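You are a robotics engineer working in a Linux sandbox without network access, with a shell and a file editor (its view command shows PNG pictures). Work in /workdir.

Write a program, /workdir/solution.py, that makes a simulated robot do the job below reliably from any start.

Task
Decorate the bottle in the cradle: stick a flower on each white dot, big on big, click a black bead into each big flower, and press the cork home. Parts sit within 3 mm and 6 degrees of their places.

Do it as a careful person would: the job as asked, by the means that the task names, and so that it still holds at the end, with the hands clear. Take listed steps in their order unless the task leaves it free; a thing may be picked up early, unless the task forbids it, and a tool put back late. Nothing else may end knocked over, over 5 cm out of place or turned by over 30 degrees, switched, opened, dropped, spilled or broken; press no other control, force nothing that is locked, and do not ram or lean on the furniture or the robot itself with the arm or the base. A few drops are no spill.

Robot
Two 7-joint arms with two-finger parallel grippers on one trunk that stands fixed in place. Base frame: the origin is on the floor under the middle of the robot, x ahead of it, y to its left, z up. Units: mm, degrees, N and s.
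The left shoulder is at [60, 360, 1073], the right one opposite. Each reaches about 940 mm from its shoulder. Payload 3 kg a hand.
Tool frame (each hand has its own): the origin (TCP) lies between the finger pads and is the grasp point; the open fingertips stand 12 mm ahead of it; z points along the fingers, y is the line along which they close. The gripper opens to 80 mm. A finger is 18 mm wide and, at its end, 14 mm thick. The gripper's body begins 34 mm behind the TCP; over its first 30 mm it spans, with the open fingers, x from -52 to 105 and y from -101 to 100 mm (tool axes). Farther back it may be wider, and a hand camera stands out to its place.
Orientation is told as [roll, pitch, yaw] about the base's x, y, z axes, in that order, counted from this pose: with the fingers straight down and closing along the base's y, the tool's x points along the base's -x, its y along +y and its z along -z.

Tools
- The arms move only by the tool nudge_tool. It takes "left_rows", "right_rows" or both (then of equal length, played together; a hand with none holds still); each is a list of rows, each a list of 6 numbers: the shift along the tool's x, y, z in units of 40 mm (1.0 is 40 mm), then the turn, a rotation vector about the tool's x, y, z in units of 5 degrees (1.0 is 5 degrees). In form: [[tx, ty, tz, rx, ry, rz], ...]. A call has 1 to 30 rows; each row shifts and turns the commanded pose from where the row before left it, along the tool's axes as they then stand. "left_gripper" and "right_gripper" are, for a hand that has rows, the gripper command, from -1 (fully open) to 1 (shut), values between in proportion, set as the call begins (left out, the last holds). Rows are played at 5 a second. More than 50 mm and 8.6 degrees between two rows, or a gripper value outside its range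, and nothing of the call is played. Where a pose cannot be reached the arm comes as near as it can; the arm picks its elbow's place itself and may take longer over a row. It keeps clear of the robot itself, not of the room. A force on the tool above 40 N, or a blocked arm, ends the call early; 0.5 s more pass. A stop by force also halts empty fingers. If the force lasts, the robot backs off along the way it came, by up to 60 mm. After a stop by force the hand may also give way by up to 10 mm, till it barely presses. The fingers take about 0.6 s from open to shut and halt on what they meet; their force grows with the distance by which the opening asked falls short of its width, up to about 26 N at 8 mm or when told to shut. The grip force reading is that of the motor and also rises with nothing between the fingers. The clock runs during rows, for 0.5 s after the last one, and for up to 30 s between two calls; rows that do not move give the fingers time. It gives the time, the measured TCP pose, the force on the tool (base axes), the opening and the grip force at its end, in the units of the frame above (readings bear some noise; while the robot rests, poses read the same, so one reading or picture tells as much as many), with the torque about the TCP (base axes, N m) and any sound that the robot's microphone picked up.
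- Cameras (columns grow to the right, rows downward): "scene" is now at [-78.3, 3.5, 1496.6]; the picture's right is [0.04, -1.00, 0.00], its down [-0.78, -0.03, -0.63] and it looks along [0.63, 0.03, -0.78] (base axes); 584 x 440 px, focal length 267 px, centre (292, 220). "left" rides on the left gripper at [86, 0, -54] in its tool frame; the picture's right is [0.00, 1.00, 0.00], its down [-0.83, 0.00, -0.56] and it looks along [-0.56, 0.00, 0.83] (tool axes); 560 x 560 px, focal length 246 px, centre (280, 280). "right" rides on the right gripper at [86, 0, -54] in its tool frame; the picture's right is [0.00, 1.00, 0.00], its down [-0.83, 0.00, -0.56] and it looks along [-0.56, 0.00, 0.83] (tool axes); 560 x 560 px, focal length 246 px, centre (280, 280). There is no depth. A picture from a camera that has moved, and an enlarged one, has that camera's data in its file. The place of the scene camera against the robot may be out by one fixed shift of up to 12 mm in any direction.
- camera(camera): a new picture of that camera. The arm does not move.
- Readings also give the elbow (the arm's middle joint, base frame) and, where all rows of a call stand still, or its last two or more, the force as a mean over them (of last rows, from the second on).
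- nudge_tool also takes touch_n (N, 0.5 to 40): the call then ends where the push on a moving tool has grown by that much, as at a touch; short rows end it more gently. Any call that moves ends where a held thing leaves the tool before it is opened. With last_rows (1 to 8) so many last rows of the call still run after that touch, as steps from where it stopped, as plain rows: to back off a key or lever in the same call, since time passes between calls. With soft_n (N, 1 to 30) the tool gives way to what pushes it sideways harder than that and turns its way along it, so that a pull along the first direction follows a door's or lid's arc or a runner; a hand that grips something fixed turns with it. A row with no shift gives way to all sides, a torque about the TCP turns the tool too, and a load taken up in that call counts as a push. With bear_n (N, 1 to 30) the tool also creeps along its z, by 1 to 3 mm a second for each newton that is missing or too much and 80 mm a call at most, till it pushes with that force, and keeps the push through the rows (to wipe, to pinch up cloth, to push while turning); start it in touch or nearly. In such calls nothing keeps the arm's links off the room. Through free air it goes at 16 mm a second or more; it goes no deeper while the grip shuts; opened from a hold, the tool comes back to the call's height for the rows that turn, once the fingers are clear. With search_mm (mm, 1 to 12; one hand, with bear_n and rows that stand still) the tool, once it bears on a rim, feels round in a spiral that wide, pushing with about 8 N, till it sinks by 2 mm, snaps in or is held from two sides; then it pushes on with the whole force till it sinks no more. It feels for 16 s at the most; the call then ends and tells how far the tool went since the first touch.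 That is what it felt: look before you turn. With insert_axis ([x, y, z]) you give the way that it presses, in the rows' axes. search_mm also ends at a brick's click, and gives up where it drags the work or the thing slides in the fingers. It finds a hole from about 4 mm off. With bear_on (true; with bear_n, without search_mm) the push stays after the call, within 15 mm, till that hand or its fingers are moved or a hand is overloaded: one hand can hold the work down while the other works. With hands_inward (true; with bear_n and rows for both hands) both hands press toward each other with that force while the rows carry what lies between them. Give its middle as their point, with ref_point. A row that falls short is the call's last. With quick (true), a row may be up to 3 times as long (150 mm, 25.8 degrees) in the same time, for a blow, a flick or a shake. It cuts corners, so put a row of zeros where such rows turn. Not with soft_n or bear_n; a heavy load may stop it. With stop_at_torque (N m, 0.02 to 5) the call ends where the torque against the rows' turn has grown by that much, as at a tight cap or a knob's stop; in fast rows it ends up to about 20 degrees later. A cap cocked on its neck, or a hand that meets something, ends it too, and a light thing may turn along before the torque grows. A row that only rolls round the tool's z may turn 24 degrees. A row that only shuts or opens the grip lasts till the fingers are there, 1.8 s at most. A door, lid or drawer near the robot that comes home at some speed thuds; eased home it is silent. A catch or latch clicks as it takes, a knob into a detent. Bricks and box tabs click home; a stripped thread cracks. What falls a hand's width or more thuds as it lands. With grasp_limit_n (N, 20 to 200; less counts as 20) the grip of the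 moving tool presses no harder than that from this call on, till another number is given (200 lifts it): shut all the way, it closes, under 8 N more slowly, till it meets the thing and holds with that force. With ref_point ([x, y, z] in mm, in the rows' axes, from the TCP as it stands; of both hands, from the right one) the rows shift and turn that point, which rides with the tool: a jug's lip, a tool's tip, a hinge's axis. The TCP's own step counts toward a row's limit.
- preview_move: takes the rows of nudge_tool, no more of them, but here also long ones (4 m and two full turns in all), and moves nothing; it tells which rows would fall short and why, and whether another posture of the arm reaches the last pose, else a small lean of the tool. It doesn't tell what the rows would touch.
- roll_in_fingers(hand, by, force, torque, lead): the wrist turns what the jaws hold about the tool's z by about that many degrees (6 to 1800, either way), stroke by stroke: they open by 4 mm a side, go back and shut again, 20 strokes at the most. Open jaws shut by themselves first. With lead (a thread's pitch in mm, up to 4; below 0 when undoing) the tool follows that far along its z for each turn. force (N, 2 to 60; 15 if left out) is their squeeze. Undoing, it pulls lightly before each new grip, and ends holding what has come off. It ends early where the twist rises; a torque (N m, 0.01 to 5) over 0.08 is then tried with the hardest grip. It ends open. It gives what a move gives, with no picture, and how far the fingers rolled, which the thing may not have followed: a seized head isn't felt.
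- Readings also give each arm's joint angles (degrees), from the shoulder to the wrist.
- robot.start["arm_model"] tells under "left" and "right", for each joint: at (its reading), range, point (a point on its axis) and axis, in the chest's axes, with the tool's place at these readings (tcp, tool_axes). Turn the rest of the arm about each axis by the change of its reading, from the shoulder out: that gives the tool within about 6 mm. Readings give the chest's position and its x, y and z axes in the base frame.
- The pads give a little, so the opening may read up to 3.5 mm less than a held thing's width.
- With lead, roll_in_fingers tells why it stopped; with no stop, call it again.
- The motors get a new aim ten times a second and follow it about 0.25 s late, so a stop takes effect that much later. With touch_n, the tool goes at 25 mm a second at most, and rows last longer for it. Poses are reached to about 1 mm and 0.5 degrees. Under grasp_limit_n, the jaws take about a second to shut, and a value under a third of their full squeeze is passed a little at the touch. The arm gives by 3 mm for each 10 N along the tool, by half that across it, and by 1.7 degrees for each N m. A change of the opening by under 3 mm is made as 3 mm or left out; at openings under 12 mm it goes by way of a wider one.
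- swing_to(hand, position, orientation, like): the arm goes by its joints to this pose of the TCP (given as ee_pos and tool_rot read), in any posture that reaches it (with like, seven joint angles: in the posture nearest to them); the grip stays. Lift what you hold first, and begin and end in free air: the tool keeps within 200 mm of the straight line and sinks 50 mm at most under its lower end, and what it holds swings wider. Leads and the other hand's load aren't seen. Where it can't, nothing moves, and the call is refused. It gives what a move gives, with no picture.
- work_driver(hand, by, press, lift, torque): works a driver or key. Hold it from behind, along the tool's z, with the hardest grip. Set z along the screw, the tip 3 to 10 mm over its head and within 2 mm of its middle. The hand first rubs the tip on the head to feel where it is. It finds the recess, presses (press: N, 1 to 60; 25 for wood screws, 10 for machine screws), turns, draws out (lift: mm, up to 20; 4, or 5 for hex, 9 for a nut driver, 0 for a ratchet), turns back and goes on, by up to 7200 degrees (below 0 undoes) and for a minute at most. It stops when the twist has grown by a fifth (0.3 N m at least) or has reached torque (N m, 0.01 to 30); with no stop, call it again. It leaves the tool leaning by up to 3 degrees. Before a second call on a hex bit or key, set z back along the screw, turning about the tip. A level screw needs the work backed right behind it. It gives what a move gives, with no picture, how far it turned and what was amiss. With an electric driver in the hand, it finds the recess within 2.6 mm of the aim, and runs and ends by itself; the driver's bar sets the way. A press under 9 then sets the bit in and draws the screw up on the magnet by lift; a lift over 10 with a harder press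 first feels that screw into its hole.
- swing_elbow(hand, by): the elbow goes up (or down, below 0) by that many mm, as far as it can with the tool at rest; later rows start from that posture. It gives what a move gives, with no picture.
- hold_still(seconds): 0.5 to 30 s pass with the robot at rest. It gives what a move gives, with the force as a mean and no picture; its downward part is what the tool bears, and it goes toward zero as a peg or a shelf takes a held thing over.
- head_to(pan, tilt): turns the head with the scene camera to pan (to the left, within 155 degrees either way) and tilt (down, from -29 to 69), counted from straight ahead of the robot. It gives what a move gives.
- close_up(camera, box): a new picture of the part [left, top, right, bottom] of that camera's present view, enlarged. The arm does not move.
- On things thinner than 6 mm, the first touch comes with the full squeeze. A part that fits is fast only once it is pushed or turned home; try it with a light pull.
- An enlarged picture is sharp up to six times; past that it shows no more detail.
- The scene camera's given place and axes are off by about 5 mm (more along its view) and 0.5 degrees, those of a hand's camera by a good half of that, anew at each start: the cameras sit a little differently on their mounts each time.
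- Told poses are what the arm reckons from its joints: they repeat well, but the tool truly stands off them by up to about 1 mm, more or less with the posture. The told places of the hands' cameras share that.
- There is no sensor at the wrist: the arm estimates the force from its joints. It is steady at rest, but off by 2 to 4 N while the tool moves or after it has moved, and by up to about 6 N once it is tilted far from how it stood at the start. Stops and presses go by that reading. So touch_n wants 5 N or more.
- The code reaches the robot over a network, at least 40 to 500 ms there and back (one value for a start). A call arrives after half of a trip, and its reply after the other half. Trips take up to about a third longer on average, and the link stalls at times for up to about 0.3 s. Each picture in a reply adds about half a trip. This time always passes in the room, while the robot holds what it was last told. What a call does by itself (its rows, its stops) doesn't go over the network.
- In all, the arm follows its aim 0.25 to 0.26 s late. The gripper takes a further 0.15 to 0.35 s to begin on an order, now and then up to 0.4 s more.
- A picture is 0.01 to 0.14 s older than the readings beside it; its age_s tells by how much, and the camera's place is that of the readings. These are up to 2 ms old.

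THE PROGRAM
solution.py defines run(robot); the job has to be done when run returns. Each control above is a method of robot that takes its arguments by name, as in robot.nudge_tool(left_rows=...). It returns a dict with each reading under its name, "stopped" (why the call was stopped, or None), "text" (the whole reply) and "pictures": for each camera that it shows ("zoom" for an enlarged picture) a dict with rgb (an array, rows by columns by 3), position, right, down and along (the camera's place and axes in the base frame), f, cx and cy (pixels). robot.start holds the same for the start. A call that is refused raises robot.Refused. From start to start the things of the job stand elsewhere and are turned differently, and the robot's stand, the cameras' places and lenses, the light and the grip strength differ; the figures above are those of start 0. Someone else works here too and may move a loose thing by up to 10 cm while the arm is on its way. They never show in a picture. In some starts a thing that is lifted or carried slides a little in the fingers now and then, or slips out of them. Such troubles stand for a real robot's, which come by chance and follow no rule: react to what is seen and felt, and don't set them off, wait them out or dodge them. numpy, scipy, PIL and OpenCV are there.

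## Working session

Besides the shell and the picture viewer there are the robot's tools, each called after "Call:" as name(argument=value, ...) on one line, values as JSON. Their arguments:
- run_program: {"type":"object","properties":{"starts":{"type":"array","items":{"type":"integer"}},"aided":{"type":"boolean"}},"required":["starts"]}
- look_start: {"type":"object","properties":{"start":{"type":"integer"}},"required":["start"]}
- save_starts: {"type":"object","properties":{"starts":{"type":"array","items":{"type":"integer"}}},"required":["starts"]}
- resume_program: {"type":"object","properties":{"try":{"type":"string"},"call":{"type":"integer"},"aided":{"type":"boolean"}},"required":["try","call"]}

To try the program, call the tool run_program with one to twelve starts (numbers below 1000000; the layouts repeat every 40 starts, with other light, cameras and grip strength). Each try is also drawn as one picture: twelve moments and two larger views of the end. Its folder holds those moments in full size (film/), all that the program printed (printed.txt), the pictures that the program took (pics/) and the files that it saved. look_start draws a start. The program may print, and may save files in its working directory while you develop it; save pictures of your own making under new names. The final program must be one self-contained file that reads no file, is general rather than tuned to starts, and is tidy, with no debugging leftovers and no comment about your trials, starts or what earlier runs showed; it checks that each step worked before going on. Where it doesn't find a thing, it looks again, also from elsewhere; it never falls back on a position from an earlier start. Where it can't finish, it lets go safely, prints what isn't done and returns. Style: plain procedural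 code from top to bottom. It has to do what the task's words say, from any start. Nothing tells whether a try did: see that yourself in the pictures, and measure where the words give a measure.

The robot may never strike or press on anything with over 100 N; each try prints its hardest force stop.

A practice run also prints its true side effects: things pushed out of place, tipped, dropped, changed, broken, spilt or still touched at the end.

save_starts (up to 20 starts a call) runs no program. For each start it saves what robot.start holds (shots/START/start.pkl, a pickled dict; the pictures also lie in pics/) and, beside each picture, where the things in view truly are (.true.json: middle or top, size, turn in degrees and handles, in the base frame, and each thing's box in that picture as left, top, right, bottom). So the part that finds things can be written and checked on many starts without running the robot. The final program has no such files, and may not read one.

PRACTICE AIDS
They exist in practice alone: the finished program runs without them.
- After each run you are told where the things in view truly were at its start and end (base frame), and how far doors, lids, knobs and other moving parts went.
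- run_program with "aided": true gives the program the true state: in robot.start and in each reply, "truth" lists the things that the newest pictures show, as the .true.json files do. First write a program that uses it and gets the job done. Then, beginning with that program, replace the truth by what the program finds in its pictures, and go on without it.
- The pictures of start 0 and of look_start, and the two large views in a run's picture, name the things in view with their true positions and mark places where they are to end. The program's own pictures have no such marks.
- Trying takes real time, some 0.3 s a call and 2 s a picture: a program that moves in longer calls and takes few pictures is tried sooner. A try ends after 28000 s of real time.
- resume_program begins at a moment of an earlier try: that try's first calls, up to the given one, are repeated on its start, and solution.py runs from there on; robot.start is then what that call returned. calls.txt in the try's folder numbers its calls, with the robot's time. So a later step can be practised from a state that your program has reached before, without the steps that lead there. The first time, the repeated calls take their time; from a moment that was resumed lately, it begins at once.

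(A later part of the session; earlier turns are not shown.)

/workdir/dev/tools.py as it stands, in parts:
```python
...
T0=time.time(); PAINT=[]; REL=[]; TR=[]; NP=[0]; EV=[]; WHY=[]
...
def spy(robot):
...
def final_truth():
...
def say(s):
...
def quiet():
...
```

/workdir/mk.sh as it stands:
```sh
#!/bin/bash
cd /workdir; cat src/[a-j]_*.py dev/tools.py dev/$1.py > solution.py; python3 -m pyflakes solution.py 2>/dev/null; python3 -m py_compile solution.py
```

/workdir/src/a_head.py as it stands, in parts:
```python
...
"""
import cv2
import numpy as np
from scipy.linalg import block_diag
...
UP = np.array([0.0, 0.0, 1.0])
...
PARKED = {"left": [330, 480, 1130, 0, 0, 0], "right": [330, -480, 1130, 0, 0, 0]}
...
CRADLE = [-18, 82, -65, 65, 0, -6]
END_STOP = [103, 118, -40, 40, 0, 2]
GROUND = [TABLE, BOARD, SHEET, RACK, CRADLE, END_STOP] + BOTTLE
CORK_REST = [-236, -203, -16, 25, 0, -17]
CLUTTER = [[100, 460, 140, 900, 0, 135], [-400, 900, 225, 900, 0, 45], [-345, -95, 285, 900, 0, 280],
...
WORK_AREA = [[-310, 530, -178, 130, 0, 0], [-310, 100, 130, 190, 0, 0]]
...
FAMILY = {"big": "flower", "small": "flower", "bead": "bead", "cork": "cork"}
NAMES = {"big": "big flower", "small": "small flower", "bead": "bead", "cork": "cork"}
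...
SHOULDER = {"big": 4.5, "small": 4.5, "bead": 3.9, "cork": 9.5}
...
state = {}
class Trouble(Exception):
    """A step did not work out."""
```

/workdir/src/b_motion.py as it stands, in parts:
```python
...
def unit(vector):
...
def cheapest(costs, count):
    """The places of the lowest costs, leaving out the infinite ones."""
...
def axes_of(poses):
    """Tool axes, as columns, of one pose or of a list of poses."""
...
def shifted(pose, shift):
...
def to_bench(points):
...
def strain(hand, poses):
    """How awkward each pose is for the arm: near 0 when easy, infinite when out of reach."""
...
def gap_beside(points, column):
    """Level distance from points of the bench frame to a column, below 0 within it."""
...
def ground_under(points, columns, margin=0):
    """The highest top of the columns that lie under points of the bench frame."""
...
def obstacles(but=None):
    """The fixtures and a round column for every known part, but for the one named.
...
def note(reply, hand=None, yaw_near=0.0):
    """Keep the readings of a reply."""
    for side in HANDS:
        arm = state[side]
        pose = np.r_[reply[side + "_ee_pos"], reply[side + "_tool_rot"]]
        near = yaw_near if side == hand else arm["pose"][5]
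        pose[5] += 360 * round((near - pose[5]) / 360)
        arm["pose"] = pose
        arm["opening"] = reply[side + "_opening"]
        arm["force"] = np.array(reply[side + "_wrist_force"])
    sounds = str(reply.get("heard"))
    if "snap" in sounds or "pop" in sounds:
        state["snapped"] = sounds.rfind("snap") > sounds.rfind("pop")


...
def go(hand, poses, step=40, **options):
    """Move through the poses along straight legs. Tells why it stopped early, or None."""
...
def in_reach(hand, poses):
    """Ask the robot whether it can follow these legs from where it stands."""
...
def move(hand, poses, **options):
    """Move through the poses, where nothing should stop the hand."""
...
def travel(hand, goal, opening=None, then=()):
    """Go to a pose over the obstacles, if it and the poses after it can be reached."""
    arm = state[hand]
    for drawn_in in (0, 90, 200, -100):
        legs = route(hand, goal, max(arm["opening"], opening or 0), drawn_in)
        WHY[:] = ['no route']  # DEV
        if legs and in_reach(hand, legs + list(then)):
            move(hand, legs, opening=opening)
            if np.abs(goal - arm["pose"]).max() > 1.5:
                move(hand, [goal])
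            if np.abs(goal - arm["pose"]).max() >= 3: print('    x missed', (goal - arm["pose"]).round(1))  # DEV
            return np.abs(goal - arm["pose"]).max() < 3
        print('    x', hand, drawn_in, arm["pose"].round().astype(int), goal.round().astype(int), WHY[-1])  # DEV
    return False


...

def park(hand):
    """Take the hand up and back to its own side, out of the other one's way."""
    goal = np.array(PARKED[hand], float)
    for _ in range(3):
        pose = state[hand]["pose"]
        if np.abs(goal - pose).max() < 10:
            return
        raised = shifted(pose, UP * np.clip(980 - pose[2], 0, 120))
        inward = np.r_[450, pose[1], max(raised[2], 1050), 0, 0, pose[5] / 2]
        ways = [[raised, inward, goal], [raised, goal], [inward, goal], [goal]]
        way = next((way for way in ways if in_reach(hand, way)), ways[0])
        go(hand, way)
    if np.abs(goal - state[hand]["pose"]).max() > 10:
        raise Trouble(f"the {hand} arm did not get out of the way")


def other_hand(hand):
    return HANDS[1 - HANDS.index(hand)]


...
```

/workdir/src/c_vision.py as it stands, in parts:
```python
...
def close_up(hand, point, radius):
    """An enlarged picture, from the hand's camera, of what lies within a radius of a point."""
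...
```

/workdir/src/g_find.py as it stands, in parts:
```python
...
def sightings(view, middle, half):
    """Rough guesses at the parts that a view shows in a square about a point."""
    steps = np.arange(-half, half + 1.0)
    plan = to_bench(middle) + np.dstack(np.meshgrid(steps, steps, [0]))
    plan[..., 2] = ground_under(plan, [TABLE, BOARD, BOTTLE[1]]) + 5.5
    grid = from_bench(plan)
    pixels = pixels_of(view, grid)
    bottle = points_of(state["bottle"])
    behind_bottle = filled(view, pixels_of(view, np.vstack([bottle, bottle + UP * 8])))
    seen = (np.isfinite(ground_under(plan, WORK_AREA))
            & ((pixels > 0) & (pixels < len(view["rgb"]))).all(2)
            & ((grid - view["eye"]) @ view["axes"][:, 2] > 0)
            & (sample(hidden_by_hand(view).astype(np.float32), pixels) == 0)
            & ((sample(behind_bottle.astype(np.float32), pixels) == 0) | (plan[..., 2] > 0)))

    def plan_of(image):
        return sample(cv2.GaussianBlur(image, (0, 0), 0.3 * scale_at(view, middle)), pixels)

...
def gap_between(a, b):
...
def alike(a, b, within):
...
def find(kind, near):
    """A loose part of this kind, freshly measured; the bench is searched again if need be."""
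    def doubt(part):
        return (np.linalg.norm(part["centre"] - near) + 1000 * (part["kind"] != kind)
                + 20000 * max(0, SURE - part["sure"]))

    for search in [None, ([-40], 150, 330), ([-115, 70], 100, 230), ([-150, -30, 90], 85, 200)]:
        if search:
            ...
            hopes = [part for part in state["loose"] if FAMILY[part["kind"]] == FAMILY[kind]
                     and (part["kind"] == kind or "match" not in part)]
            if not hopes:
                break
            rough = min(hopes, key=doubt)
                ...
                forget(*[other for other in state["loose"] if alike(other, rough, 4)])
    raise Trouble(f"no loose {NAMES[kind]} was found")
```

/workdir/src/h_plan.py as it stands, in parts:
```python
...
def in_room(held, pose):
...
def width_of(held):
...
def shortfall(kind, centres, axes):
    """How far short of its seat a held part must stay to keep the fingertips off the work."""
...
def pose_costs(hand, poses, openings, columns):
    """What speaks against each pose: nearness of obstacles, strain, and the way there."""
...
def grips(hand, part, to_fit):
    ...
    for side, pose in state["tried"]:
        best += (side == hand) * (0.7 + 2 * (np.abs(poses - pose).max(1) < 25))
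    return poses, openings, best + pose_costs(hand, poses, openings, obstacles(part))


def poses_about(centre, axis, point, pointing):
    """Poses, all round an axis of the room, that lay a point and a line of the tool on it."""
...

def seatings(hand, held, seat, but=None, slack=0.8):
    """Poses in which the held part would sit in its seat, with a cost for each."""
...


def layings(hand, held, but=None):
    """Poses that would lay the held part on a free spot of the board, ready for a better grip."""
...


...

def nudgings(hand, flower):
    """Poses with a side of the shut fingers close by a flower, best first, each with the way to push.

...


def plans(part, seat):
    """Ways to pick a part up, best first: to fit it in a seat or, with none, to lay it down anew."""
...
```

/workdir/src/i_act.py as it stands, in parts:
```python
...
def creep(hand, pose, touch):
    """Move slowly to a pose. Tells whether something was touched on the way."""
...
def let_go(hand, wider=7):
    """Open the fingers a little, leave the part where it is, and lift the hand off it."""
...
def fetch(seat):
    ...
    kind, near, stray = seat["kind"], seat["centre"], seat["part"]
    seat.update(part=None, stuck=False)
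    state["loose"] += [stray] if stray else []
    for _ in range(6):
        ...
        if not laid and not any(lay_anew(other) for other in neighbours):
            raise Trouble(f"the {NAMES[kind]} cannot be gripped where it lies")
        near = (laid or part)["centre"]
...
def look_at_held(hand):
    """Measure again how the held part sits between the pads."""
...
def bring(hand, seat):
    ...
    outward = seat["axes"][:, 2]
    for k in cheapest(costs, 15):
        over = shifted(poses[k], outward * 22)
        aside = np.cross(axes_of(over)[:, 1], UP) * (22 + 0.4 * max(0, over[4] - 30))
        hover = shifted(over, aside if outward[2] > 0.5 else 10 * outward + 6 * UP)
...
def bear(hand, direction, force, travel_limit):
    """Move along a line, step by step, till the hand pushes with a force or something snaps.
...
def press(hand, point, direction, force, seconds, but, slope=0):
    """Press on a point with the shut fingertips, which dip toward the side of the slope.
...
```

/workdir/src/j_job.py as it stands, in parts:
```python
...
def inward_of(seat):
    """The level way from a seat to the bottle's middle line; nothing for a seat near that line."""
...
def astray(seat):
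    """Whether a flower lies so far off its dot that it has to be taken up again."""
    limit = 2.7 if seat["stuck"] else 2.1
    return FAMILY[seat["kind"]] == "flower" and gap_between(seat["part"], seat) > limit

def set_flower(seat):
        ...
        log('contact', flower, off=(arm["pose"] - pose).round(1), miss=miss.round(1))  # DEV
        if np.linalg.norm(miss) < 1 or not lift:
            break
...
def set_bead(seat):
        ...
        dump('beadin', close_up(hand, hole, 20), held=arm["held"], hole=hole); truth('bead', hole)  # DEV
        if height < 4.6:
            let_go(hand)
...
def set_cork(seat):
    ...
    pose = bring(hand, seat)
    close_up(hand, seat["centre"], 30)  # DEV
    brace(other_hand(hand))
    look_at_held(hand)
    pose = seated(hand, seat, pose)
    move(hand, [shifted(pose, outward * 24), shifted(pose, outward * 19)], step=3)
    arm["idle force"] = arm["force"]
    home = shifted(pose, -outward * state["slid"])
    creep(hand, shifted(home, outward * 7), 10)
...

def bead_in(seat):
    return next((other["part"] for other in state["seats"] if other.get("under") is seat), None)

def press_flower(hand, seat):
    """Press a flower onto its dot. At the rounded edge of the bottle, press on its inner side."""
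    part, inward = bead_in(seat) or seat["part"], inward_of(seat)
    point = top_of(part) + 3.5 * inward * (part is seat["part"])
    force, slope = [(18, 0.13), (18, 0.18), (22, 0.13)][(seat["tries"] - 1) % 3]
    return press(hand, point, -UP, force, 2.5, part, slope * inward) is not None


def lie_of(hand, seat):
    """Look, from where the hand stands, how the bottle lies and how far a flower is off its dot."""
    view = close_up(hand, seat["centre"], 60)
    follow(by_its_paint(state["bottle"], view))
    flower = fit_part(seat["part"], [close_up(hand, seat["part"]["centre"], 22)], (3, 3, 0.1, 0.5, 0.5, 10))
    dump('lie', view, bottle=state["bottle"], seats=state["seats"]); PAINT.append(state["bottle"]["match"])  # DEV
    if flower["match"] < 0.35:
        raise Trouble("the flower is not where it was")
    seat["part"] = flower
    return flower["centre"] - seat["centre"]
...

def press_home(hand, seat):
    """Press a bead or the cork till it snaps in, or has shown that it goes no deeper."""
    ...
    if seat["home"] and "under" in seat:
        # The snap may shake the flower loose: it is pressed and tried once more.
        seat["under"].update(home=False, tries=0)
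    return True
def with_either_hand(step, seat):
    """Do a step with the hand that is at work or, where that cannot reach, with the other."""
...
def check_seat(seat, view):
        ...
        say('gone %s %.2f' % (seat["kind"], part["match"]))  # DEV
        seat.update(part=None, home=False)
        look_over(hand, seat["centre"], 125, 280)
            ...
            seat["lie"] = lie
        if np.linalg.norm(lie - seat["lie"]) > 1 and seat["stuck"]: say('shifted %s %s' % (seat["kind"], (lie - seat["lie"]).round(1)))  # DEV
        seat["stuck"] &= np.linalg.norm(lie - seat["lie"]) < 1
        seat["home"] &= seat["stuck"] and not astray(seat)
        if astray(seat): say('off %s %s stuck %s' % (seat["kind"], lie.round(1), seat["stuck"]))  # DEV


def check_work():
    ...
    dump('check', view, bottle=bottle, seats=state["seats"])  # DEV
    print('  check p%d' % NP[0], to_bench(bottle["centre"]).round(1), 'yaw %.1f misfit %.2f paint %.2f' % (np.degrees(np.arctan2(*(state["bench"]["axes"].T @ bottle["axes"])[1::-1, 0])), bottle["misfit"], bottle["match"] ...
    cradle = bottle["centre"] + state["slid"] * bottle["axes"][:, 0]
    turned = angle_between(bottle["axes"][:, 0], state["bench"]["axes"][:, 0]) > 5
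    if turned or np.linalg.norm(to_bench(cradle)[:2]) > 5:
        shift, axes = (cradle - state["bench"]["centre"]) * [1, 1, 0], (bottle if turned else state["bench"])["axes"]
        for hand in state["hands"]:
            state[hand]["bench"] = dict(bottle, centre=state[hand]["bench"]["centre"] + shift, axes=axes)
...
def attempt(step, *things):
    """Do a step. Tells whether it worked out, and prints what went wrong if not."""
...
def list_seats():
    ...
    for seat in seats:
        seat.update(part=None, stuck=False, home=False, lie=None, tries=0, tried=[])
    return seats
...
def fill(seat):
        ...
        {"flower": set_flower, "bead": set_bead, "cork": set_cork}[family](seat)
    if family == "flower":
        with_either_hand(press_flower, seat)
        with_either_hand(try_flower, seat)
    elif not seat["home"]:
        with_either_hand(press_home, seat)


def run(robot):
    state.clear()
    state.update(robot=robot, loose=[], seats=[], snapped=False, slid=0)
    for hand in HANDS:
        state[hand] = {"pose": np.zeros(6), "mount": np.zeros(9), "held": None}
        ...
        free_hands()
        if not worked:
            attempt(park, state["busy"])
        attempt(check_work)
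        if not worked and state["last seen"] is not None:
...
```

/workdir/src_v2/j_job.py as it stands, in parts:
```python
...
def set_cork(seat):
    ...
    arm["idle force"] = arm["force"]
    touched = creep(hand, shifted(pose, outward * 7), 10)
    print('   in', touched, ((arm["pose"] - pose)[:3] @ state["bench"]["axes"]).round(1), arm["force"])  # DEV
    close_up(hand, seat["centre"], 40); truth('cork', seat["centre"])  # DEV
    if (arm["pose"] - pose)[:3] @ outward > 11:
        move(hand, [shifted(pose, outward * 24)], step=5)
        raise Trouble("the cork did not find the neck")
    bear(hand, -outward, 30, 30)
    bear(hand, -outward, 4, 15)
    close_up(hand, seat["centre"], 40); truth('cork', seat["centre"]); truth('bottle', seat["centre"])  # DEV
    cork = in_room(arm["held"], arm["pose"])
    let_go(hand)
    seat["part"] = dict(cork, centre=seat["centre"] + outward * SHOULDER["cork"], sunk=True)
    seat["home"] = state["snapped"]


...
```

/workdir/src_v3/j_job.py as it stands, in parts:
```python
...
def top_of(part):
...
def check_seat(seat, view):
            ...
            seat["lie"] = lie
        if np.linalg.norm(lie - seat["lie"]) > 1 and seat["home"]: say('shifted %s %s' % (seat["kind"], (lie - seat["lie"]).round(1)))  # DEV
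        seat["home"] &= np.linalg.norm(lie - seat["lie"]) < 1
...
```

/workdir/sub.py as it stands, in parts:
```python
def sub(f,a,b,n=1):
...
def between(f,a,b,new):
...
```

```bash
cd /workdir; grep -vE "^     push| seat |TRUE" runs/036_start24/log.txt | awk '/SEAT bead/{x++} x>=2' | head -36 | sed 's/  */ /g; s/hand would fall short//; s/another posture of the arm reaches the last pose/OTHERPOSTURE/' | cut -c1-190; echo; echo ==== 13;  grep -vE "^     push|TRUE" runs/036_start13/log.txt | awk '/SEAT bead/{x++} x>=3' | head -50 | sed 's/  */ /g; s/hand would fall short//; s/another posture of the arm reaches the last pose/OTHERPOSTURE/' | grep -v "seat .* small" | cut -c1-170
```

```text
SEAT bead [27. -5. 31.] try 0 t 1026
 fit p202 bead [104 -32 -19] tilt 83 m 0.68 err [ -54. -112.5 -53.3] tt 0
 fit p205 bead [109 -13 -21] tilt 17 m 0.28 err [ -36.6 -115. -56.9] tt 0
 fit p207 bead [ 98 12 -17] tilt 140 m 0.45 err [ -12.6 -104.2 -49. ] tt 0
 fit p209 bead [ 98 12 -17] tilt 135 m 0.40 err [ -12.4 -104.2 -49.2] tt 0
the bead cannot be gripped where it lies
# ! fill: the bead cannot be gripped where it lies
 check p210 [-6.7 1.9 0. ] yaw 2.4 misfit 0.41 paint 0.98
SEAT bead [25. -5. 31.] try 1 t 1071
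 x left 0 [ 739 181 1009 0 30 60] [ 714 77 849 0 30 -120] left : row 2, 3, 4, 5, 6, 7, 8 (row 2: the arm is stretched; short by 5.0 mm and 6.0 degrees; OTHERPOSTURE)
 fit p214 bead [99 28 3] tilt 95 m 0.53 err [ 2.8 -105.5 -30.3] tt 0
the bead cannot be gripped where it lies
# ! fill: the bead cannot be gripped where it lies
 check p216 [-7.3 2. 0. ] yaw 2.5 misfit 0.37 paint 0.97
SEAT bead [25. -5. 31.] try 2 t 1096
 fit p220 bead [98 32 -2] tilt 87 m 0.35 err [ 6.3 -104.5 -36.1] tt 0
 x left 0 [733 135 985 0 30 80] [ 718 79 849 0 30 -120] left : row 3, 4, 5, 6, 7, 8, 9, 10 (row 3: joint 1 at its end (1 is at the shoulder); short by 9.0 mm and 19.0 degrees; OTHERPOSTURE)
 x left 0 [ 718 79 849 0 30 -120] [722 105 857 0 0 20] left : row 2, 3, 4, 5, 6, 7, 8 (row 2: joint 1 at its end (1 is at the shoulder); short by 2.0 mm and 20.0 degrees; OTHERPOSTURE)
 fit p223 bead [99 29 1] tilt 98 m 0.53 err [ 3.8 -104.9 -32.4] tt 0
the bead cannot be gripped where it lies
# ! fill: the bead cannot be gripped where it lies
 check p225 [-6.9 1.9 0. ] yaw 2.5 misfit 0.33 paint 0.97
SEAT bead [25. -5. 31.] try 3 t 1136
 fit p228 bead [101 33 -4] tilt 87 m 0.35 err [ 7.5 -107.5 -38.2] tt 0
 x left 0 [734 137 982 0 30 80] [674 72 849 0 30 -80] left : row 3, 4, 5, 6, 7 (row 3: joint 1 at its end (1 is at the shoulder); short by 13.0 mm and 13.0 degrees; OTHERPOSTURE)
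 x left 90 [734 137 982 0 30 80] [674 72 849 0 30 -80] left : row 9 (row 9: joint 1 at its end (1 is at the shoulder); short by 39.0 mm and 0.0 degrees; OTHERPOSTURE)
 x left 200 [734 137 982 0 30 80] [674 72 849 0 30 -80] left : row 11 (row 11: joint 1 at its end (1 is at the shoulder); short by 39.0 mm and 0.0 degrees; OTHERPOSTURE)
 x left -100 [734 137 982 0 30 80] [674 72 849 0 30 -80] left : row 1, 2, 3, 4, 5, 6, 7, 8, 9, 10 (row 1: joint 1 at its end (1 is at the shoulder); short by 15.0 mm and 0.0 degrees; OTHERPO
 x left 0 [734 137 982 0 30 80] [ 662 72 849 0 30 -100] left : row 3, 4, 5, 6, 7, 8 (row 3: joint 1 at its end (1 is at the shoulder); short by 9.0 mm and 10.0 degrees; OTHERPOSTURE)
 x left 90 [734 137 982 0 30 80] [ 662 72 849 0 30 -100] left : row 10 (row 10: joint 1 at its end (1 is at the shoulder); short by 4.0 mm and 0.0 degrees; OTHERPOSTURE)
 x left 200 [734 137 982 0 30 80] [ 662 72 849 0 30 -100] left : row 12 (row 12: joint 1 at its end (1 is at the shoulder); short by 3.0 mm and 0.0 degrees; OTHERPOSTURE)
 x left -100 [734 137 982 0 30 80] [ 662 72 849 0 30 -100] left : row 1, 2, 3, 4, 5, 6, 7, 8, 9, 10, 11 (row 1: joint 1 at its end (1 is at the shoulder); short by 15.0 mm and 0.0 degrees; O
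 x left 0 [734 137 982 0 30 80] [ 650 76 849 0 30 -120] left : row 3, 4, 5, 6, 7, 8 (row 3: joint 1 at its end (1 is at the shoulder); short by 14.0 mm and 16.0 degrees; OTHERPOSTURE)
 fit p231 bead [ 99 -34 -16] tilt 65 m 0.41 err [ -56.9 -107. -51.1] tt 0
 x left 0 [681 130 964 0 30 60] [ 720 80 849 0 30 -120] left : row 3, 4, 5, 6, 7, 8, 9 (row 3: joint 1 at its end (1 is at the shoulder); short by 9.0 mm and 18.0 degrees; OTHERPOSTURE)
 x left 0 [ 719 79 850 0 30 -120] [723 106 857 0 0 20] left : row 2, 3, 4, 5, 6, 7, 8 (row 2: joint 1 at its end (1 is at the shoulder); short by 2.0 mm and 20.0 degrees; OTHERPOSTURE)

==== 13
SEAT bead [-20. -23. 31.] try 0 t 1392
 fit p220 bead [-102 -130 -16] tilt 93 m 0.87 err [ 0.1 0.8 -0.1] tt 90
 plan right [424 89 784 0 -25 26] op 19 cost 8.6 c [-3.2 -0. 12.3]
 hover p222 bead [-102 -131 -15] tilt 90 m 0.58 err [0. 0.1 0.1] tt 90
 at grip [ 0.7 -0.3 0.5 0.1 0.1 0.2]
 held p223 bead [ 5 -48 59] tilt 3 m 0.80 err [-0. -0.1 2.1] tt 6 c [-2.5 -0.5 12.6] d [ 0.1 -0.5 0.1] dang 10.3
 hole p224 big [-21 -22 26] tilt 1 m 0.71 err [ 0.6 1.1 -1.5] tt 0 off [ 0.06 -0.67 0. ] r 2.85 seen 1.0
 SOUND heard: snap snap
 in [-0.5 -0.1 2.5 0.1 0.2 -0. ] [566. 101. 835. 0. 62. -90.] height 4.8
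 held p226 bead [ 4 -47 59] tilt 1 m 0.88 err [ 0.1 -0.6 3.2] tt 2 c [-2.3 -0.5 12.9] d [ 0.2 -0.1 0.3] dang 0.5
 hole p227 big [-21 -22 26] tilt 1 m 0.00 err [ -1.4 35.4 -20.5] tt 2 off [-0.31 -0.14 0. ] r 2.7 seen 0.45
the hole of the flower is not where it was
# ! fill: the hole of the flower is not where it was
 check p228 [-5. -1.3 0. ] yaw -0.6 misfit 0.67 paint 0.99
# closer big 0.00
 seat p229 big [-20 -22 26] tilt 1 m 0.00 err [-40.1 -19.8 -0.5] tt 0 off [-1.1 1.2]
a big flower has left its place
# gone big 0.00
 seat p230 big [-5 21 26] tilt 1 m 0.83 err [ 0.9 -0.3 -0.3] tt 0 off [-0.4 -0.8]
 seat p230 big [27 -8 26] tilt 1 m 0.73 err [ 1. -0.7 -0.2] tt 0 off [-0. 1.3]
 seat p230 bead [-5 21 36] tilt 1 m 0.85 err [ 0.9 -0.3 -0.8] tt 0 off [-0.1 -0. ]
 seat p230 bead [27 -8 36] tilt 1 m 0.68 err [ 1.3 -1. -0.8] tt 0 off [0.7 0. ]
SEAT big [-19. -23. 22.] try 1 t 1488
 fit p233 big [-63 -87 -9] tilt 90 m 0.70 err [ 0.8 0.2 -0.1] tt 90
 fit p237 bead [-62 -96 -9] tilt 98 m 0.56 err [-0.1 -0.3 -0.1] tt 90
 plan left [ 495 102 787 0 -10 -133] op 33 cost 4.2 c [-7.4 0.8 6.3]
 hover p238 big [-63 -86 -9] tilt 90 m 0.87 err [ 1.5 1.1 -0.4] tt 90
 at grip [-0.1 0.2 0.1 0. 0.2 0.1]
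 held p239 big [-22 -66 48] tilt 2 m 0.79 err [-0.4 -0.2 1.7] tt 180 c [-7.8 0.2 6. ] d [-0.3 0.2 -0.5] dang 1.5
 dot [-0.4 -0.4 0. ] 10.8 1.0
 contact p241 big [-18 -18 27] tilt 0 m 0.22 err [ 3.9 3.2 -11. ] tt 178 off [ 0.8 0.2 -1.5 -1.3 -0.3 -1.1] miss [4.3 3.3 0. ]
 contact p242 big [-19 -25 27] tilt 0 m 0.05 err [ 3.4 2.5 -11. ] tt 178 off [-0. -0.1 -1.6 0.3 -0.1 0.2] miss [-1.2 -1.5 0. ]
 contact p243 big [-18 -25 27] tilt 0 m 0.03 err [ 2. -0.1 -11. ] tt 178 off [ 0.5 0.4 -1.4 0.7 0.2 0.8] miss [-0.7 -2. 0. ]
 released p244 big [-20 -20 27] tilt 1 m 0.22 err [ 4. 3.6 -11. ] tt 180 miss [1.4 2.6 0. ]
the flower did not stay on the middle of its dot
# ! fill: the flower did not stay on the middle of its dot
 check p245 [-5.1 -1.1 0. ] yaw -0.6 misfit 0.50 paint 0.98
 seat p245 big [-5 21 26] tilt 1 m 0.73 err [ 0.5 0.1 -0.3] tt 0 off [-0.3 -0.8]
 seat p245 big [27 -8 26] tilt 1 m 0.74 err [ 0.9 -0.1 -0.2] tt 0 off [0. 1.4]
 seat p245 bead [-5 21 36] tilt 1 m 0.80 err [ 0.8 0.3 -0.7] tt 0 off [0.1 0.2]
 seat p245 bead [27 -8 36] tilt 1 m 0.80 err [ 1.2 -0.2 -0.8] tt 0 off [0.7 0.3]
SEAT big [-19. -23. 22.] try 2 t 1584
 fit p248 big [-20 -25 39] tilt 3 m 0.72 err [ 0.6 -0. 1.8] tt 180
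 stage right [561 108 833 0 -35 2] op 33 cost 9.0 c [-0. 0.8 5. ]
```

```bash
cd /workdir; grep -h -B1 "^   in .*height" runs/03[456]*/log.txt | grep -E "height|snap" | sed 's/.*height //; s/.*snap snap/S/' | tr '\n' ' '; echo; grep -h "contact" runs/036*/log.txt | grep -o " m [0-9.]*" | awk '{print int($2*10)/10}' | sort -n | uniq -c | tr '\n' ';'; rm -rf src_v4; cp -r src src_v4; cat > /tmp/e2.py <<'EOF'
from sub import *
A='src/a_head.py'; B='src/b_motion.py'; G='src/g_find.py'; H='src/h_plan.py'; I='src/i_act.py'; J='src/j_job.py'
sub(A,'''END_STOP = [103, 118, -40, 40, 0, 2]
''','''END_STOP = [103, 118, -40, 40, 0, 2]
DARK_GAP = [92, 112, -42, 42, 0, 0]
''')
sub(B,'''        arm["opening"] = reply[side + "_opening"]
''','''        arm["joints"] = np.array(reply[side + "_joint angles"])
        arm["opening"] = reply[side + "_opening"]
''')
between(B,'def park(hand):','def other_hand','''def wrung(hand):
    """Whether the arm has drifted into a posture with its shoulder turned backward."""
    return np.abs(state[hand]["joints"][[0, 2]]).max() > 100


def park(hand):
    """Take the hand up and back to its own side, out of the other one's way, and unwind the arm."""
    robot, arm, goal = state["robot"], state[hand], np.array(PARKED[hand], float)

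    def away():
        return np.abs(goal - arm["pose"]).max() > 10

    for _ in range(3):
        if away():
            raised = shifted(arm["pose"], UP * np.clip(980 - arm["pose"][2], 0, 120))
            inward = np.r_[450, raised[1], max(raised[2], 1050), 0, 0, raised[5] / 2]
            ways = [[raised, inward, goal], [raised, goal], [inward, goal], [goal]]
            go(hand, next((way for way in ways if in_reach(hand, way)), ways[0]))
            print('   parked', hand, arm["joints"].round().astype(int))  # DEV
    if arm["pose"][2] > 1050 and (away() or wrung(hand)):
        with suppress(robot.Refused):
            say('swing %s %s away %s' % (hand, arm["joints"].round().astype(int), away()))  # DEV
            note(robot.swing_to(hand=hand, position=PARKED[hand][:3], orientation=PARKED[hand][3:],
                                like=list(robot.start[hand + "_joint angles"])), hand)
            print('   swung', hand, arm["joints"].round().astype(int), arm["pose"].round())  # DEV
    if away():
        raise Trouble(f"the {hand} arm did not get out of the way")


''')
sub(A,'''import cv2
''','''from contextlib import suppress

import cv2
''')
sub(B,'''goal.round().astype(int), WHY[-1])''','''goal.round().astype(int), arm["joints"].round().astype(int), WHY[-1])''')
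sub(G,'''    seen = (np.isfinite(ground_under(plan, WORK_AREA))
''','''    seen = (np.isfinite(ground_under(plan, WORK_AREA)) & (gap_beside(plan, DARK_GAP) > 0)
''')
sub(G,'''    """A loose part of this kind, freshly measured; the bench is searched again if need be."""
''','''    """A loose part of this kind, freshly measured; the bench is searched again if need be.

    Things that could not be gripped are passed over, till it is clear that there are no others.
    """
''')
sub(G,'''                     and (part["kind"] == kind or "match" not in part)]
''','''                     and (part["kind"] == kind or "match" not in part)
                     and not any(alike(part, other, 25) for other in state["passed over"])]
''')
sub(G,'''    raise Trouble(f"no loose {NAMES[kind]} was found")''','''    state["passed over"] = []
    raise Trouble(f"no loose {NAMES[kind]} was found")''')
between(H,'def seatings(','def layings(','''def lookouts(poses, outward):
    """For each seated pose, one close by from which the camera sees the held part and its seat."""
    aside = np.cross(axes_of(poses)[:, :, 1], UP) * (22 + 0.4 * (poses[:, 4:5] - 30).clip(0))
    shifts = 22 * outward + (aside if outward[2] > 0.5 else 10 * outward + 6 * UP)
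    return np.c_[poses[:, :3] + shifts, poses[:, 3:]]


def seatings(hand, held, seat, but=None, slack=0.8):
    """Poses in which the held part would sit in its seat, with a cost for each."""
    kind, pointing = held["kind"], unit(held["axes"][:, 2] * [1, 0, 1])
    short = shortfall(kind, held["centre"], pointing)
    outward = seat["axes"][:, 2]
    poses = poses_about(seat["centre"] + outward * (SHOULDER[kind] + short), outward, held["centre"], pointing)
    costs = pose_costs(hand, poses + np.r_[slack * outward, 0, 0, 0], width_of(held) + 4, obstacles(but))
    free = np.isfinite(costs)
    if free.any():
        costs[free] += strain(hand, lookouts(poses[free], outward))
    return poses, costs + np.abs(poses[:, 3]) / 15


''')
between(H,'def nudgings(','def plans(','')
sub(H,'''        best += (side == hand) * (0.7 + 2 * (np.abs(poses - pose).max(1) < 25))''',
'''        apart = np.abs(poses - pose)
        best += (side == hand) * (0.7 + 1.5 * (apart[:, 4] < 8) + 1.5 * (apart.max(1) < 25))''')
sub(I,'''    seat.update(part=None, stuck=False)
''','''    seat["part"] = None
''')
sub(I,'''            raise Trouble(f"the {NAMES[kind]} cannot be gripped where it lies")''','''            state["passed over"].append(part)
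            raise Trouble(f"the {NAMES[kind]} cannot be gripped where it lies")''')
between(I,'''    for k in cheapest(costs, 15):
        over = shifted(poses[k], outward * 22)''','''            look_at_held(hand)
            return poses[k]''','''    for k in cheapest(costs, 15):
        if travel(hand, lookouts(poses[[k]], outward)[0], then=[shifted(poses[k], outward * 22), poses[k]]):
''')
sub(J,'''    limit = 2.7 if seat["stuck"] else 2.1
    return FAMILY[seat["kind"]] == "flower" and gap_between(seat["part"], seat) > limit''','''    return FAMILY[seat["kind"]] == "flower" and gap_between(seat["part"], seat) > 2.2''')
sub(J,'''        if np.linalg.norm(miss) < 1 or not lift:''','''        if flower["match"] < 0.35:
            raise Trouble("the flower does not lie flat on its dot")
        if np.linalg.norm(miss) < 1 or not lift:''')
sub(J,'''        if height < 4.6:''','''        if height < 4.6 or state["snapped"]:''')
between(J,'''    home = shifted(pose, -outward * state["slid"])''','''def bead_in(seat):''','''    creep(hand, shifted(pose, outward * 7), 10)
    print('   in', ((arm["pose"] - pose)[:3] @ state["bench"]["axes"]).round(1), arm["force"])  # DEV
    if (arm["pose"] - pose)[:3] @ outward > 11:
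        move(hand, [shifted(pose, outward * 24)], step=5)
        raise Trouble("the cork did not find the neck")
    bear(hand, -outward, 30, 30)
    bear(hand, -outward, 11, 15)
    cork = in_room(arm["held"], arm["pose"])
    seat["part"] = dict(cork, centre=seat["centre"] + outward * SHOULDER["cork"], sunk=True)
    let_go(hand, 14)
    seat["home"] = state["snapped"]


''')
sub(J,'''    close_up(hand, seat["centre"], 30)  # DEV
''','')
between(J,'def press_flower(','def press_home(','''def press_flower(hand, seat):
    """Press a flower onto its dot. At the rounded edge of the bottle, press on its inner side."""
    part, inward = bead_in(seat) or seat["part"], inward_of(seat)
    point = top_of(part) + 3.5 * inward * (part is seat["part"])
    depth = press(hand, point, -UP, 18, 2.5, part, 0.13 * inward)
    if depth is None:
        return False
    print('   pressed %.1f' % depth)  # DEV
    seat.update(home=True, lie=None)
    return True


''')
sub(J,'''        # The snap may shake the flower loose: it is pressed and tried once more.
''','''        # The snap may shake the flower loose, so that is pressed on once more.
''')
sub(J,'''        if np.linalg.norm(lie - seat["lie"]) > 1 and seat["stuck"]: say''','''        if np.linalg.norm(lie - seat["lie"]) > 1 and seat["home"]: say''')
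sub(J,'''        seat["stuck"] &= np.linalg.norm(lie - seat["lie"]) < 1
        seat["home"] &= seat["stuck"] and not astray(seat)
        if astray(seat): say('off %s %s stuck %s' % (seat["kind"], lie.round(1), seat["stuck"]))  # DEV
''','''        seat["home"] &= np.linalg.norm(lie - seat["lie"]) < 1 and not astray(seat)
        if astray(seat): say('off %s %s' % (seat["kind"], lie.round(1)))  # DEV
''')
sub(J,'''    cradle = bottle["centre"] + state["slid"] * bottle["axes"][:, 0]
''','')
sub(J,'''    if turned or np.linalg.norm(to_bench(cradle)[:2]) > 5:
        shift, axes = (cradle - state["bench"]["centre"]) * [1, 1, 0], (bottle if turned else state["bench"])["axes"]
''','''    if turned or gap_between(bottle, state["bench"]) > 4:
        shift = (bottle["centre"] - state["bench"]["centre"]) * [1, 1, 0]
        axes = (bottle if turned else state["bench"])["axes"]
''')
sub(J,'part=None, stuck=False, home=False','part=None, home=False')
sub(J,'''    if family == "flower":
        with_either_hand(press_flower, seat)
        with_either_hand(try_flower, seat)
    elif not seat["home"]:
        with_either_hand(press_home, seat)
''','''    if not seat["home"]:
        with_either_hand(press_flower if family == "flower" else press_home, seat)
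''')
sub(J,'''    state.update(robot=robot, loose=[], seats=[], snapped=False, slid=0)
''','''    state.update({"robot": robot, "loose": [], "passed over": [], "seats": [], "snapped": False})
''')
sub(J,'''        if not worked:
            attempt(park, state["busy"])
''','''        if not worked or wrung(state["busy"]):
            attempt(park, state["busy"])
''')
sub(J,'''bottle["misfit"], bottle["match"])); truth''','''bottle["misfit"], bottle["match"]), state["busy"], state[state["busy"]]["joints"].round().astype(int)); truth''')
EOF
PYTHONPATH=/workdir python3 /tmp/e2.py; cat > dev/ex23.py <<'EOF'
real_run=run
def run(robot):
    spy(robot); quiet()
    real_run(robot)
    say('HOME %s tries %s real %d'%(''.join(str(int(s['home'])) for s in state['seats']),[s['tries'] for s in state['seats']],time.time()-T0))
    final_truth()
    attempt(tilt_test)
EOF
./mk.sh ex23
```

```text
1.7 0.6 1.0 1.5 0.9 2.3 3.5 0.9 0.9 1.8 1.6 2.3 2.0 1.3 2.1 1.4 0.6 2.3 1.0 2.4 1.1 2.1 1.5 0.9 1.7 S 4.8 1.8 4.9 2.4 1.6 0.8 1.7 4.5 1.2 1.6 1.4 1.9 1.8 
      2 0;      5 0.2;      4 0.4;      6 0.5;      6 0.6;     30 0.7;     29 0.8;
```

```bash
cd /workdir; sed -i 's/if height < 4.6 or state/if height < 4.2 or state/' src/j_job.py; ./mk.sh ex23
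```

```text
(no output)
```

Call:
run_program(starts=[31,24,13,39,16,9], aided=true)

```text
start 31: the program ran to its end; ended at 1164 s after 803 calls; force stops 0; side effects: none; picture: runs/043_start31/film.png
truly, at the start (base frame, mm): big resin flower middle [749.0, -48.0, 773.0], turned 169.0 degrees; big resin flower middle [837.0, -316.0, 764.0], turned -56.0 degrees; big resin flower middle [695.0, -259.0, 771.0], turned 81.0 degrees; small resin flower middle [848.0, -88.0, 774.0], turned 148.0 degrees; small resin flower middle [706.0, 115.0, 773.0], turned -33.0 degrees; small resin flower middle [685.0, 41.0, 764.0], turned 177.0 degrees; centre bead middle [686.0, 188.0, 766.0], turned 73.0 degrees; centre bead middle [767.0, 44.0, 775.0], turned 123.0 degrees; centre bead middle [793.0, 337.0, 766.0], turned 85.0 degrees; bottle cork middle [854.0, 276.0, 785.0], turned -180.0 degrees; stem-painted bottle middle [850.0, 57.0, 791.0], turned 0.0 degrees; flower project board middle [820.0, 30.0, 776.0], turned -90.0 degrees
truly, at the end (base frame, mm): big resin flower middle [830.0, 64.0, 817.0], turned 174.0 degrees; big resin flower middle [845.0, 18.0, 817.0], turned 18.0 degrees; big resin flower middle [874.0, 49.0, 817.0], turned 72.0 degrees; small resin flower middle [880.0, 2.0, 817.0], turned 82.0 degrees; small resin flower middle [861.0, -29.0, 817.0], turned -30.0 degrees; small resin flower middle [827.0, -17.0, 818.0], turned 167.0 degrees; centre bead middle [845.0, 18.0, 825.0], turned -163.0 degrees; centre bead middle [874.0, 49.0, 825.0], turned 133.0 degrees; centre bead middle [830.0, 64.0, 825.0], turned -152.0 degrees; bottle cork middle [852.0, 154.0, 791.0], turned 180.0 degrees
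truly, parts that move: banding wheel plate turns from 0 (shut) to 180 (open) degrees: -0 at the start, -0 to -0 on the way, -0 at the end; fan vanes turns from 0 (shut) to 180 (open) degrees: 0 at the start, 0 to 0 on the way, 0 at the end; fan speed dial turns from 0 (shut) to 120 (open) degrees: 0 at the start, 0 to 0 on the way, 0 at the end

start 24: the program ran to its end; ended at 2750 s after 2052 calls; force stops 0; side effects: fb bead1 on the floor; picture: runs/043_start24/film.png
truly, at the start (base frame, mm): big resin flower middle [633.0, -155.0, 764.0], turned -21.0 degrees; big resin flower middle [583.0, 41.0, 774.0], turned -173.0 degrees; big resin flower middle [759.0, -91.0, 773.0], turned 60.0 degrees; small resin flower middle [587.0, 136.0, 773.0], turned -96.0 degrees; small resin flower middle [695.0, 75.0, 773.0], turned -150.0 degrees; small resin flower middle [712.0, -203.0, 764.0], turned 95.0 degrees; centre bead middle [562.0, 222.0, 775.0], turned -149.0 degrees; centre bead middle [710.0, 387.0, 775.0], turned -125.0 degrees; centre bead middle [543.0, 230.0, 768.0], turned 129.0 degrees; bottle cork middle [704.0, 426.0, 785.0], turned -180.0 degrees; stem-painted bottle middle [700.0, 207.0, 791.0], turned 0.0 degrees; flower project board middle [670.0, 180.0, 776.0], turned -90.0 degrees; test card middle [870.0, 410.0, 760.0], turned -85.0 degrees
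truly, at the end (base frame, mm): big resin flower middle [689.0, 168.0, 818.0], turned -108.0 degrees; big resin flower middle [677.0, 212.0, 818.0], turned -175.0 degrees; big resin flower middle [719.0, 198.0, 818.0], turned 41.0 degrees; small resin flower middle [673.0, 131.0, 818.0], turned -97.0 degrees; small resin flower middle [725.0, 150.0, 818.0], turned 120.0 degrees; small resin flower middle [705.0, 119.0, 818.0], turned 161.0 degrees; centre bead middle [719.0, 198.0, 825.0], turned 102.0 degrees; centre bead middle [689.0, 168.0, 825.0], turned -125.0 degrees; bottle cork middle [699.0, 301.0, 791.0], turned 179.0 degrees; stem-painted bottle middle [698.0, 197.0, 791.0], turned -1.0 degrees; flower project board middle [669.0, 162.0, 776.0], turned -90.0 degrees; test card middle [870.0, 410.0, 760.0], turned -85.0 degrees; banding wheel plate middle [1020.0, 210.0, 809.0], turned to -0.0 degrees (shut 0.0, open 180.0); banding wheel middle [1020.0, 210.0, 777.0], turned -90.0 degrees; money plant middle [911.0, -6.0, 842.0], turned -90.0 degrees; plant jar middle [897.0, 7.0, 804.0], turned -90.0 degrees
truly, parts that move: banding wheel plate turns from 0 (shut) to 180 (open) degrees: -0 at the start, -0 to -0 on the way, -0 at the end; fan vanes turns from 0 (shut) to 180 (open) degrees: 0 at the start, 0 to 0 on the way, 0 at the end; fan speed dial turns from 0 (shut) to 120 (open) degrees: 0 at the start, 0 to 0 on the way, 0 at the end

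start 13: the program ran to its end; ended at 1347 s after 766 calls; force stops 0; side effects: none; picture: runs/043_start13/film.png
truly, at the start (base frame, mm): big resin flower middle [537.0, 268.0, 773.0], turned -88.0 degrees; big resin flower middle [830.0, -122.0, 772.0], turned -88.0 degrees; big resin flower middle [724.0, -27.0, 775.0], turned -88.0 degrees; small resin flower middle [556.0, -85.0, 764.0], turned 47.0 degrees; small resin flower middle [717.0, -172.0, 773.0], turned 162.0 degrees; small resin flower middle [481.0, 4.0, 769.0], turned -116.0 degrees; centre bead middle [544.0, 36.0, 775.0], turned -173.0 degrees; centre bead middle [428.0, 103.0, 776.0], turned -120.0 degrees; centre bead middle [466.0, 192.0, 775.0], turned 75.0 degrees; bottle cork middle [444.0, 269.0, 785.0], turned -134.0 degrees; fan vanes middle [751.0, 510.0, 959.0], turned to 0.0 degrees (shut 0.0, open 180.0); test card middle [573.0, 375.0, 760.0], turned -40.0 degrees; fan middle [724.0, 555.0, 909.0], turned 31.0 degrees; stem-painted bottle middle [596.0, 112.0, 791.0], turned 45.0 degrees; fan speed dial middle [757.0, 500.0, 807.0], turned to 0.0 degrees (shut 0.0, open 120.0); banding wheel plate middle [820.0, 340.0, 809.0], turned to -0.0 degrees (shut 0.0, open 180.0)
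truly, at the end (base frame, mm): big resin flower middle [581.0, 97.0, 818.0], turned -90.0 degrees; big resin flower middle [623.0, 71.0, 818.0], turned 12.0 degrees; big resin flower middle [619.0, 117.0, 818.0], turned -71.0 degrees; small resin flower middle [633.0, 35.0, 818.0], turned 83.0 degrees; small resin flower middle [666.0, 50.0, 818.0], turned -162.0 degrees; small resin flower middle [658.0, 87.0, 818.0], turned -100.0 degrees; centre bead middle [619.0, 117.0, 825.0], turned 111.0 degrees; centre bead middle [581.0, 97.0, 825.0], turned -161.0 degrees; centre bead middle [623.0, 71.0, 825.0], turned -166.0 degrees; bottle cork middle [532.0, 175.0, 791.0], turned -135.0 degrees; stem-painted bottle middle [605.0, 101.0, 791.0], turned 45.0 degrees; flower project board middle [606.0, 58.0, 776.0], turned -45.0 degrees; test card middle [573.0, 375.0, 760.0], turned -40.0 degrees; banding wheel plate middle [820.0, 340.0, 809.0], turned to -0.0 degrees (shut 0.0, open 180.0); banding wheel middle [820.0, 340.0, 777.0], turned -45.0 degrees; money plant middle [896.0, 109.0, 842.0], turned -45.0 degrees
truly, parts that move: fan vanes turns from 0 (shut) to 180 (open) degrees: 0 at the start, 0 to 0 on the way, 0 at the end; fan speed dial turns from 0 (shut) to 120 (open) degrees: 0 at the start, 0 to 0 on the way, 0 at the end; banding wheel plate turns from 0 (shut) to 180 (open) degrees: -0 at the start, -0 to -0 on the way, -0 at the end; ink pad lid turns from 0 (shut) to 150 (open) degrees: -0 at the start, -0 to -0 on the way, -0 at the end

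start 39: the program ran to its end; ended at 1190 s after 685 calls; force stops 0; side effects: none; picture: runs/043_start39/film.png
truly, at the start (base frame, mm): big resin flower middle [651.0, -57.0, 773.0], turned -110.0 degrees; big resin flower middle [715.0, -176.0, 773.0], turned -173.0 degrees; big resin flower middle [646.0, -130.0, 772.0], turned 74.0 degrees; small resin flower middle [815.0, -261.0, 775.0], turned -79.0 degrees; small resin flower middle [699.0, -115.0, 773.0], turned 67.0 degrees; small resin flower middle [691.0, -297.0, 774.0], turned 145.0 degrees; centre bead middle [761.0, 135.0, 775.0], turned -132.0 degrees; centre bead middle [707.0, -55.0, 775.0], turned -142.0 degrees; centre bead middle [719.0, 171.0, 775.0], turned 151.0 degrees; bottle cork middle [804.0, 126.0, 785.0], turned -180.0 degrees; flower project board middle [770.0, -120.0, 776.0], turned -90.0 degrees; stem-painted bottle middle [800.0, -93.0, 791.0], turned 0.0 degrees
truly, at the end (base frame, mm): big resin flower middle [827.0, -98.0, 818.0], turned 101.0 degrees; big resin flower middle [783.0, -83.0, 818.0], turned 126.0 degrees; big resin flower middle [796.0, -130.0, 817.0], turned -32.0 degrees; small resin flower middle [831.0, -145.0, 817.0], turned -12.0 degrees; small resin flower middle [779.0, -166.0, 817.0], turned 150.0 degrees; small resin flower middle [813.0, -178.0, 818.0], turned -113.0 degrees; centre bead middle [796.0, -130.0, 825.0], turned 143.0 degrees; centre bead middle [827.0, -98.0, 825.0], turned -24.0 degrees; centre bead middle [783.0, -83.0, 825.0], turned -134.0 degrees; bottle cork middle [805.0, 6.0, 791.0], turned 180.0 degrees
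truly, parts that move: banding wheel plate turns from 0 (shut) to 180 (open) degrees: -0 at the start, -0 to -0 on the way, -0 at the end; fan vanes turns from 0 (shut) to 180 (open) degrees: 0 at the start, 0 to 0 on the way, 0 at the end; fan speed dial turns from 0 (shut) to 120 (open) degrees: 0 at the start, 0 to 0 on the way, 0 at the end

start 16: the program ran to its end; ended at 3817 s after 2348 calls; force stops 0; side effects: none; picture: runs/043_start16/film.png
truly, at the start (base frame, mm): big resin flower middle [634.0, -209.0, 774.0], turned -173.0 degrees; big resin flower middle [730.0, -384.0, 769.0], turned 70.0 degrees; big resin flower middle [633.0, -86.0, 773.0], turned -62.0 degrees; small resin flower middle [805.0, -441.0, 764.0], turned -180.0 degrees; small resin flower middle [677.0, -182.0, 773.0], turned 55.0 degrees; small resin flower middle [621.0, -270.0, 773.0], turned -138.0 degrees; centre bead middle [678.0, 204.0, 775.0], turned -69.0 degrees; centre bead middle [792.0, 195.0, 775.0], turned -110.0 degrees; centre bead middle [618.0, -175.0, 775.0], turned -99.0 degrees; bottle cork middle [754.0, 176.0, 785.0], turned -180.0 degrees; stem-painted bottle middle [750.0, -43.0, 791.0], turned 0.0 degrees; flower project board middle [720.0, -70.0, 776.0], turned -90.0 degrees; test card middle [920.0, 160.0, 760.0], turned -85.0 degrees
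truly, at the end (base frame, mm): big resin flower middle [773.0, -39.0, 817.0], turned -156.0 degrees; big resin flower middle [742.0, -72.0, 817.0], turned 71.0 degrees; big resin flower middle [728.0, -24.0, 817.0], turned -108.0 degrees; small resin flower middle [757.0, -119.0, 817.0], turned -152.0 degrees; small resin flower middle [778.0, -87.0, 817.0], turned 156.0 degrees; small resin flower middle [724.0, -106.0, 817.0], turned -126.0 degrees; centre bead middle [728.0, -24.0, 825.0], turned -178.0 degrees; centre bead middle [742.0, -72.0, 825.0], turned -170.0 degrees; bottle cork middle [750.0, 64.0, 791.0], turned 180.0 degrees; stem-painted bottle middle [750.0, -40.0, 791.0], turned 0.0 degrees; flower project board middle [719.0, -85.0, 776.0], turned -90.0 degrees; test card middle [920.0, 160.0, 760.0], turned -85.0 degrees; banding wheel plate middle [1070.0, -40.0, 809.0], turned to -0.0 degrees (shut 0.0, open 180.0); banding wheel middle [1070.0, -40.0, 777.0], turned -90.0 degrees; money plant middle [961.0, -256.0, 842.0], turned -90.0 degrees; plant jar middle [946.0, -243.0, 804.0], turned -90.0 degrees
truly, parts that move: banding wheel plate turns from 0 (shut) to 180 (open) degrees: -0 at the start, -0 to -0 on the way, -0 at the end; fan vanes turns from 0 (shut) to 180 (open) degrees: 0 at the start, 0 to 0 on the way, 0 at the end; fan speed dial turns from 0 (shut) to 120 (open) degrees: 0 at the start, 0 to 0 on the way, 0 at the end

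start 9: the program ran to its end; ended at 1144 s after 690 calls; force stops 0; side effects: none; picture: runs/043_start9/film.png
truly, at the start (base frame, mm): big resin flower middle [495.0, 67.0, 773.0], turned -108.0 degrees; big resin flower middle [432.0, 84.0, 773.0], turned -21.0 degrees; big resin flower middle [731.0, -152.0, 771.0], turned -135.0 degrees; small resin flower middle [629.0, 29.0, 773.0], turned 41.0 degrees; small resin flower middle [658.0, -150.0, 773.0], turned -85.0 degrees; small resin flower middle [544.0, -40.0, 773.0], turned -26.0 degrees; centre bead middle [439.0, 142.0, 775.0], turned -78.0 degrees; centre bead middle [483.0, 272.0, 775.0], turned 147.0 degrees; centre bead middle [418.0, 261.0, 775.0], turned 17.0 degrees; bottle cork middle [408.0, 305.0, 785.0], turned -134.0 degrees; test card middle [537.0, 410.0, 760.0], turned -40.0 degrees; stem-painted bottle middle [560.0, 147.0, 791.0], turned 45.0 degrees; fan vanes middle [715.0, 545.0, 959.0], turned to 0.0 degrees (shut 0.0, open 180.0); flower project board middle [559.0, 106.0, 776.0], turned -45.0 degrees; banding wheel plate middle [785.0, 375.0, 809.0], turned to -0.0 degrees (shut 0.0, open 180.0); fan middle [688.0, 590.0, 909.0], turned 31.0 degrees
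truly, at the end (base frame, mm): big resin flower middle [547.0, 130.0, 818.0], turned -127.0 degrees; big resin flower middle [588.0, 151.0, 818.0], turned -42.0 degrees; big resin flower middle [589.0, 106.0, 818.0], turned -4.0 degrees; small resin flower middle [624.0, 119.0, 818.0], turned 78.0 degrees; small resin flower middle [633.0, 85.0, 818.0], turned -97.0 degrees; small resin flower middle [601.0, 70.0, 818.0], turned -25.0 degrees; centre bead middle [588.0, 151.0, 825.0], turned 129.0 degrees; centre bead middle [589.0, 106.0, 825.0], turned -106.0 degrees; centre bead middle [547.0, 130.0, 825.0], turned 152.0 degrees; bottle cork middle [499.0, 208.0, 791.0], turned -135.0 degrees; stem-painted bottle middle [572.0, 134.0, 791.0], turned 45.0 degrees; flower project board middle [571.0, 92.0, 776.0], turned -45.0 degrees; test card middle [537.0, 410.0, 760.0], turned -40.0 degrees; banding wheel plate middle [785.0, 375.0, 809.0], turned to -0.0 degrees (shut 0.0, open 180.0); banding wheel middle [785.0, 375.0, 777.0], turned -45.0 degrees; money plant middle [860.0, 145.0, 842.0], turned -45.0 degrees
truly, parts that move: fan vanes turns from 0 (shut) to 180 (open) degrees: 0 at the start, 0 to 0 on the way, 0 at the end; banding wheel plate turns from 0 (shut) to 180 (open) degrees: -0 at the start, -0 to -0 on the way, -0 at the end; fan speed dial turns from 0 (shut) to 120 (open) degrees: 0 at the start, 0 to 0 on the way, 0 at the end
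```

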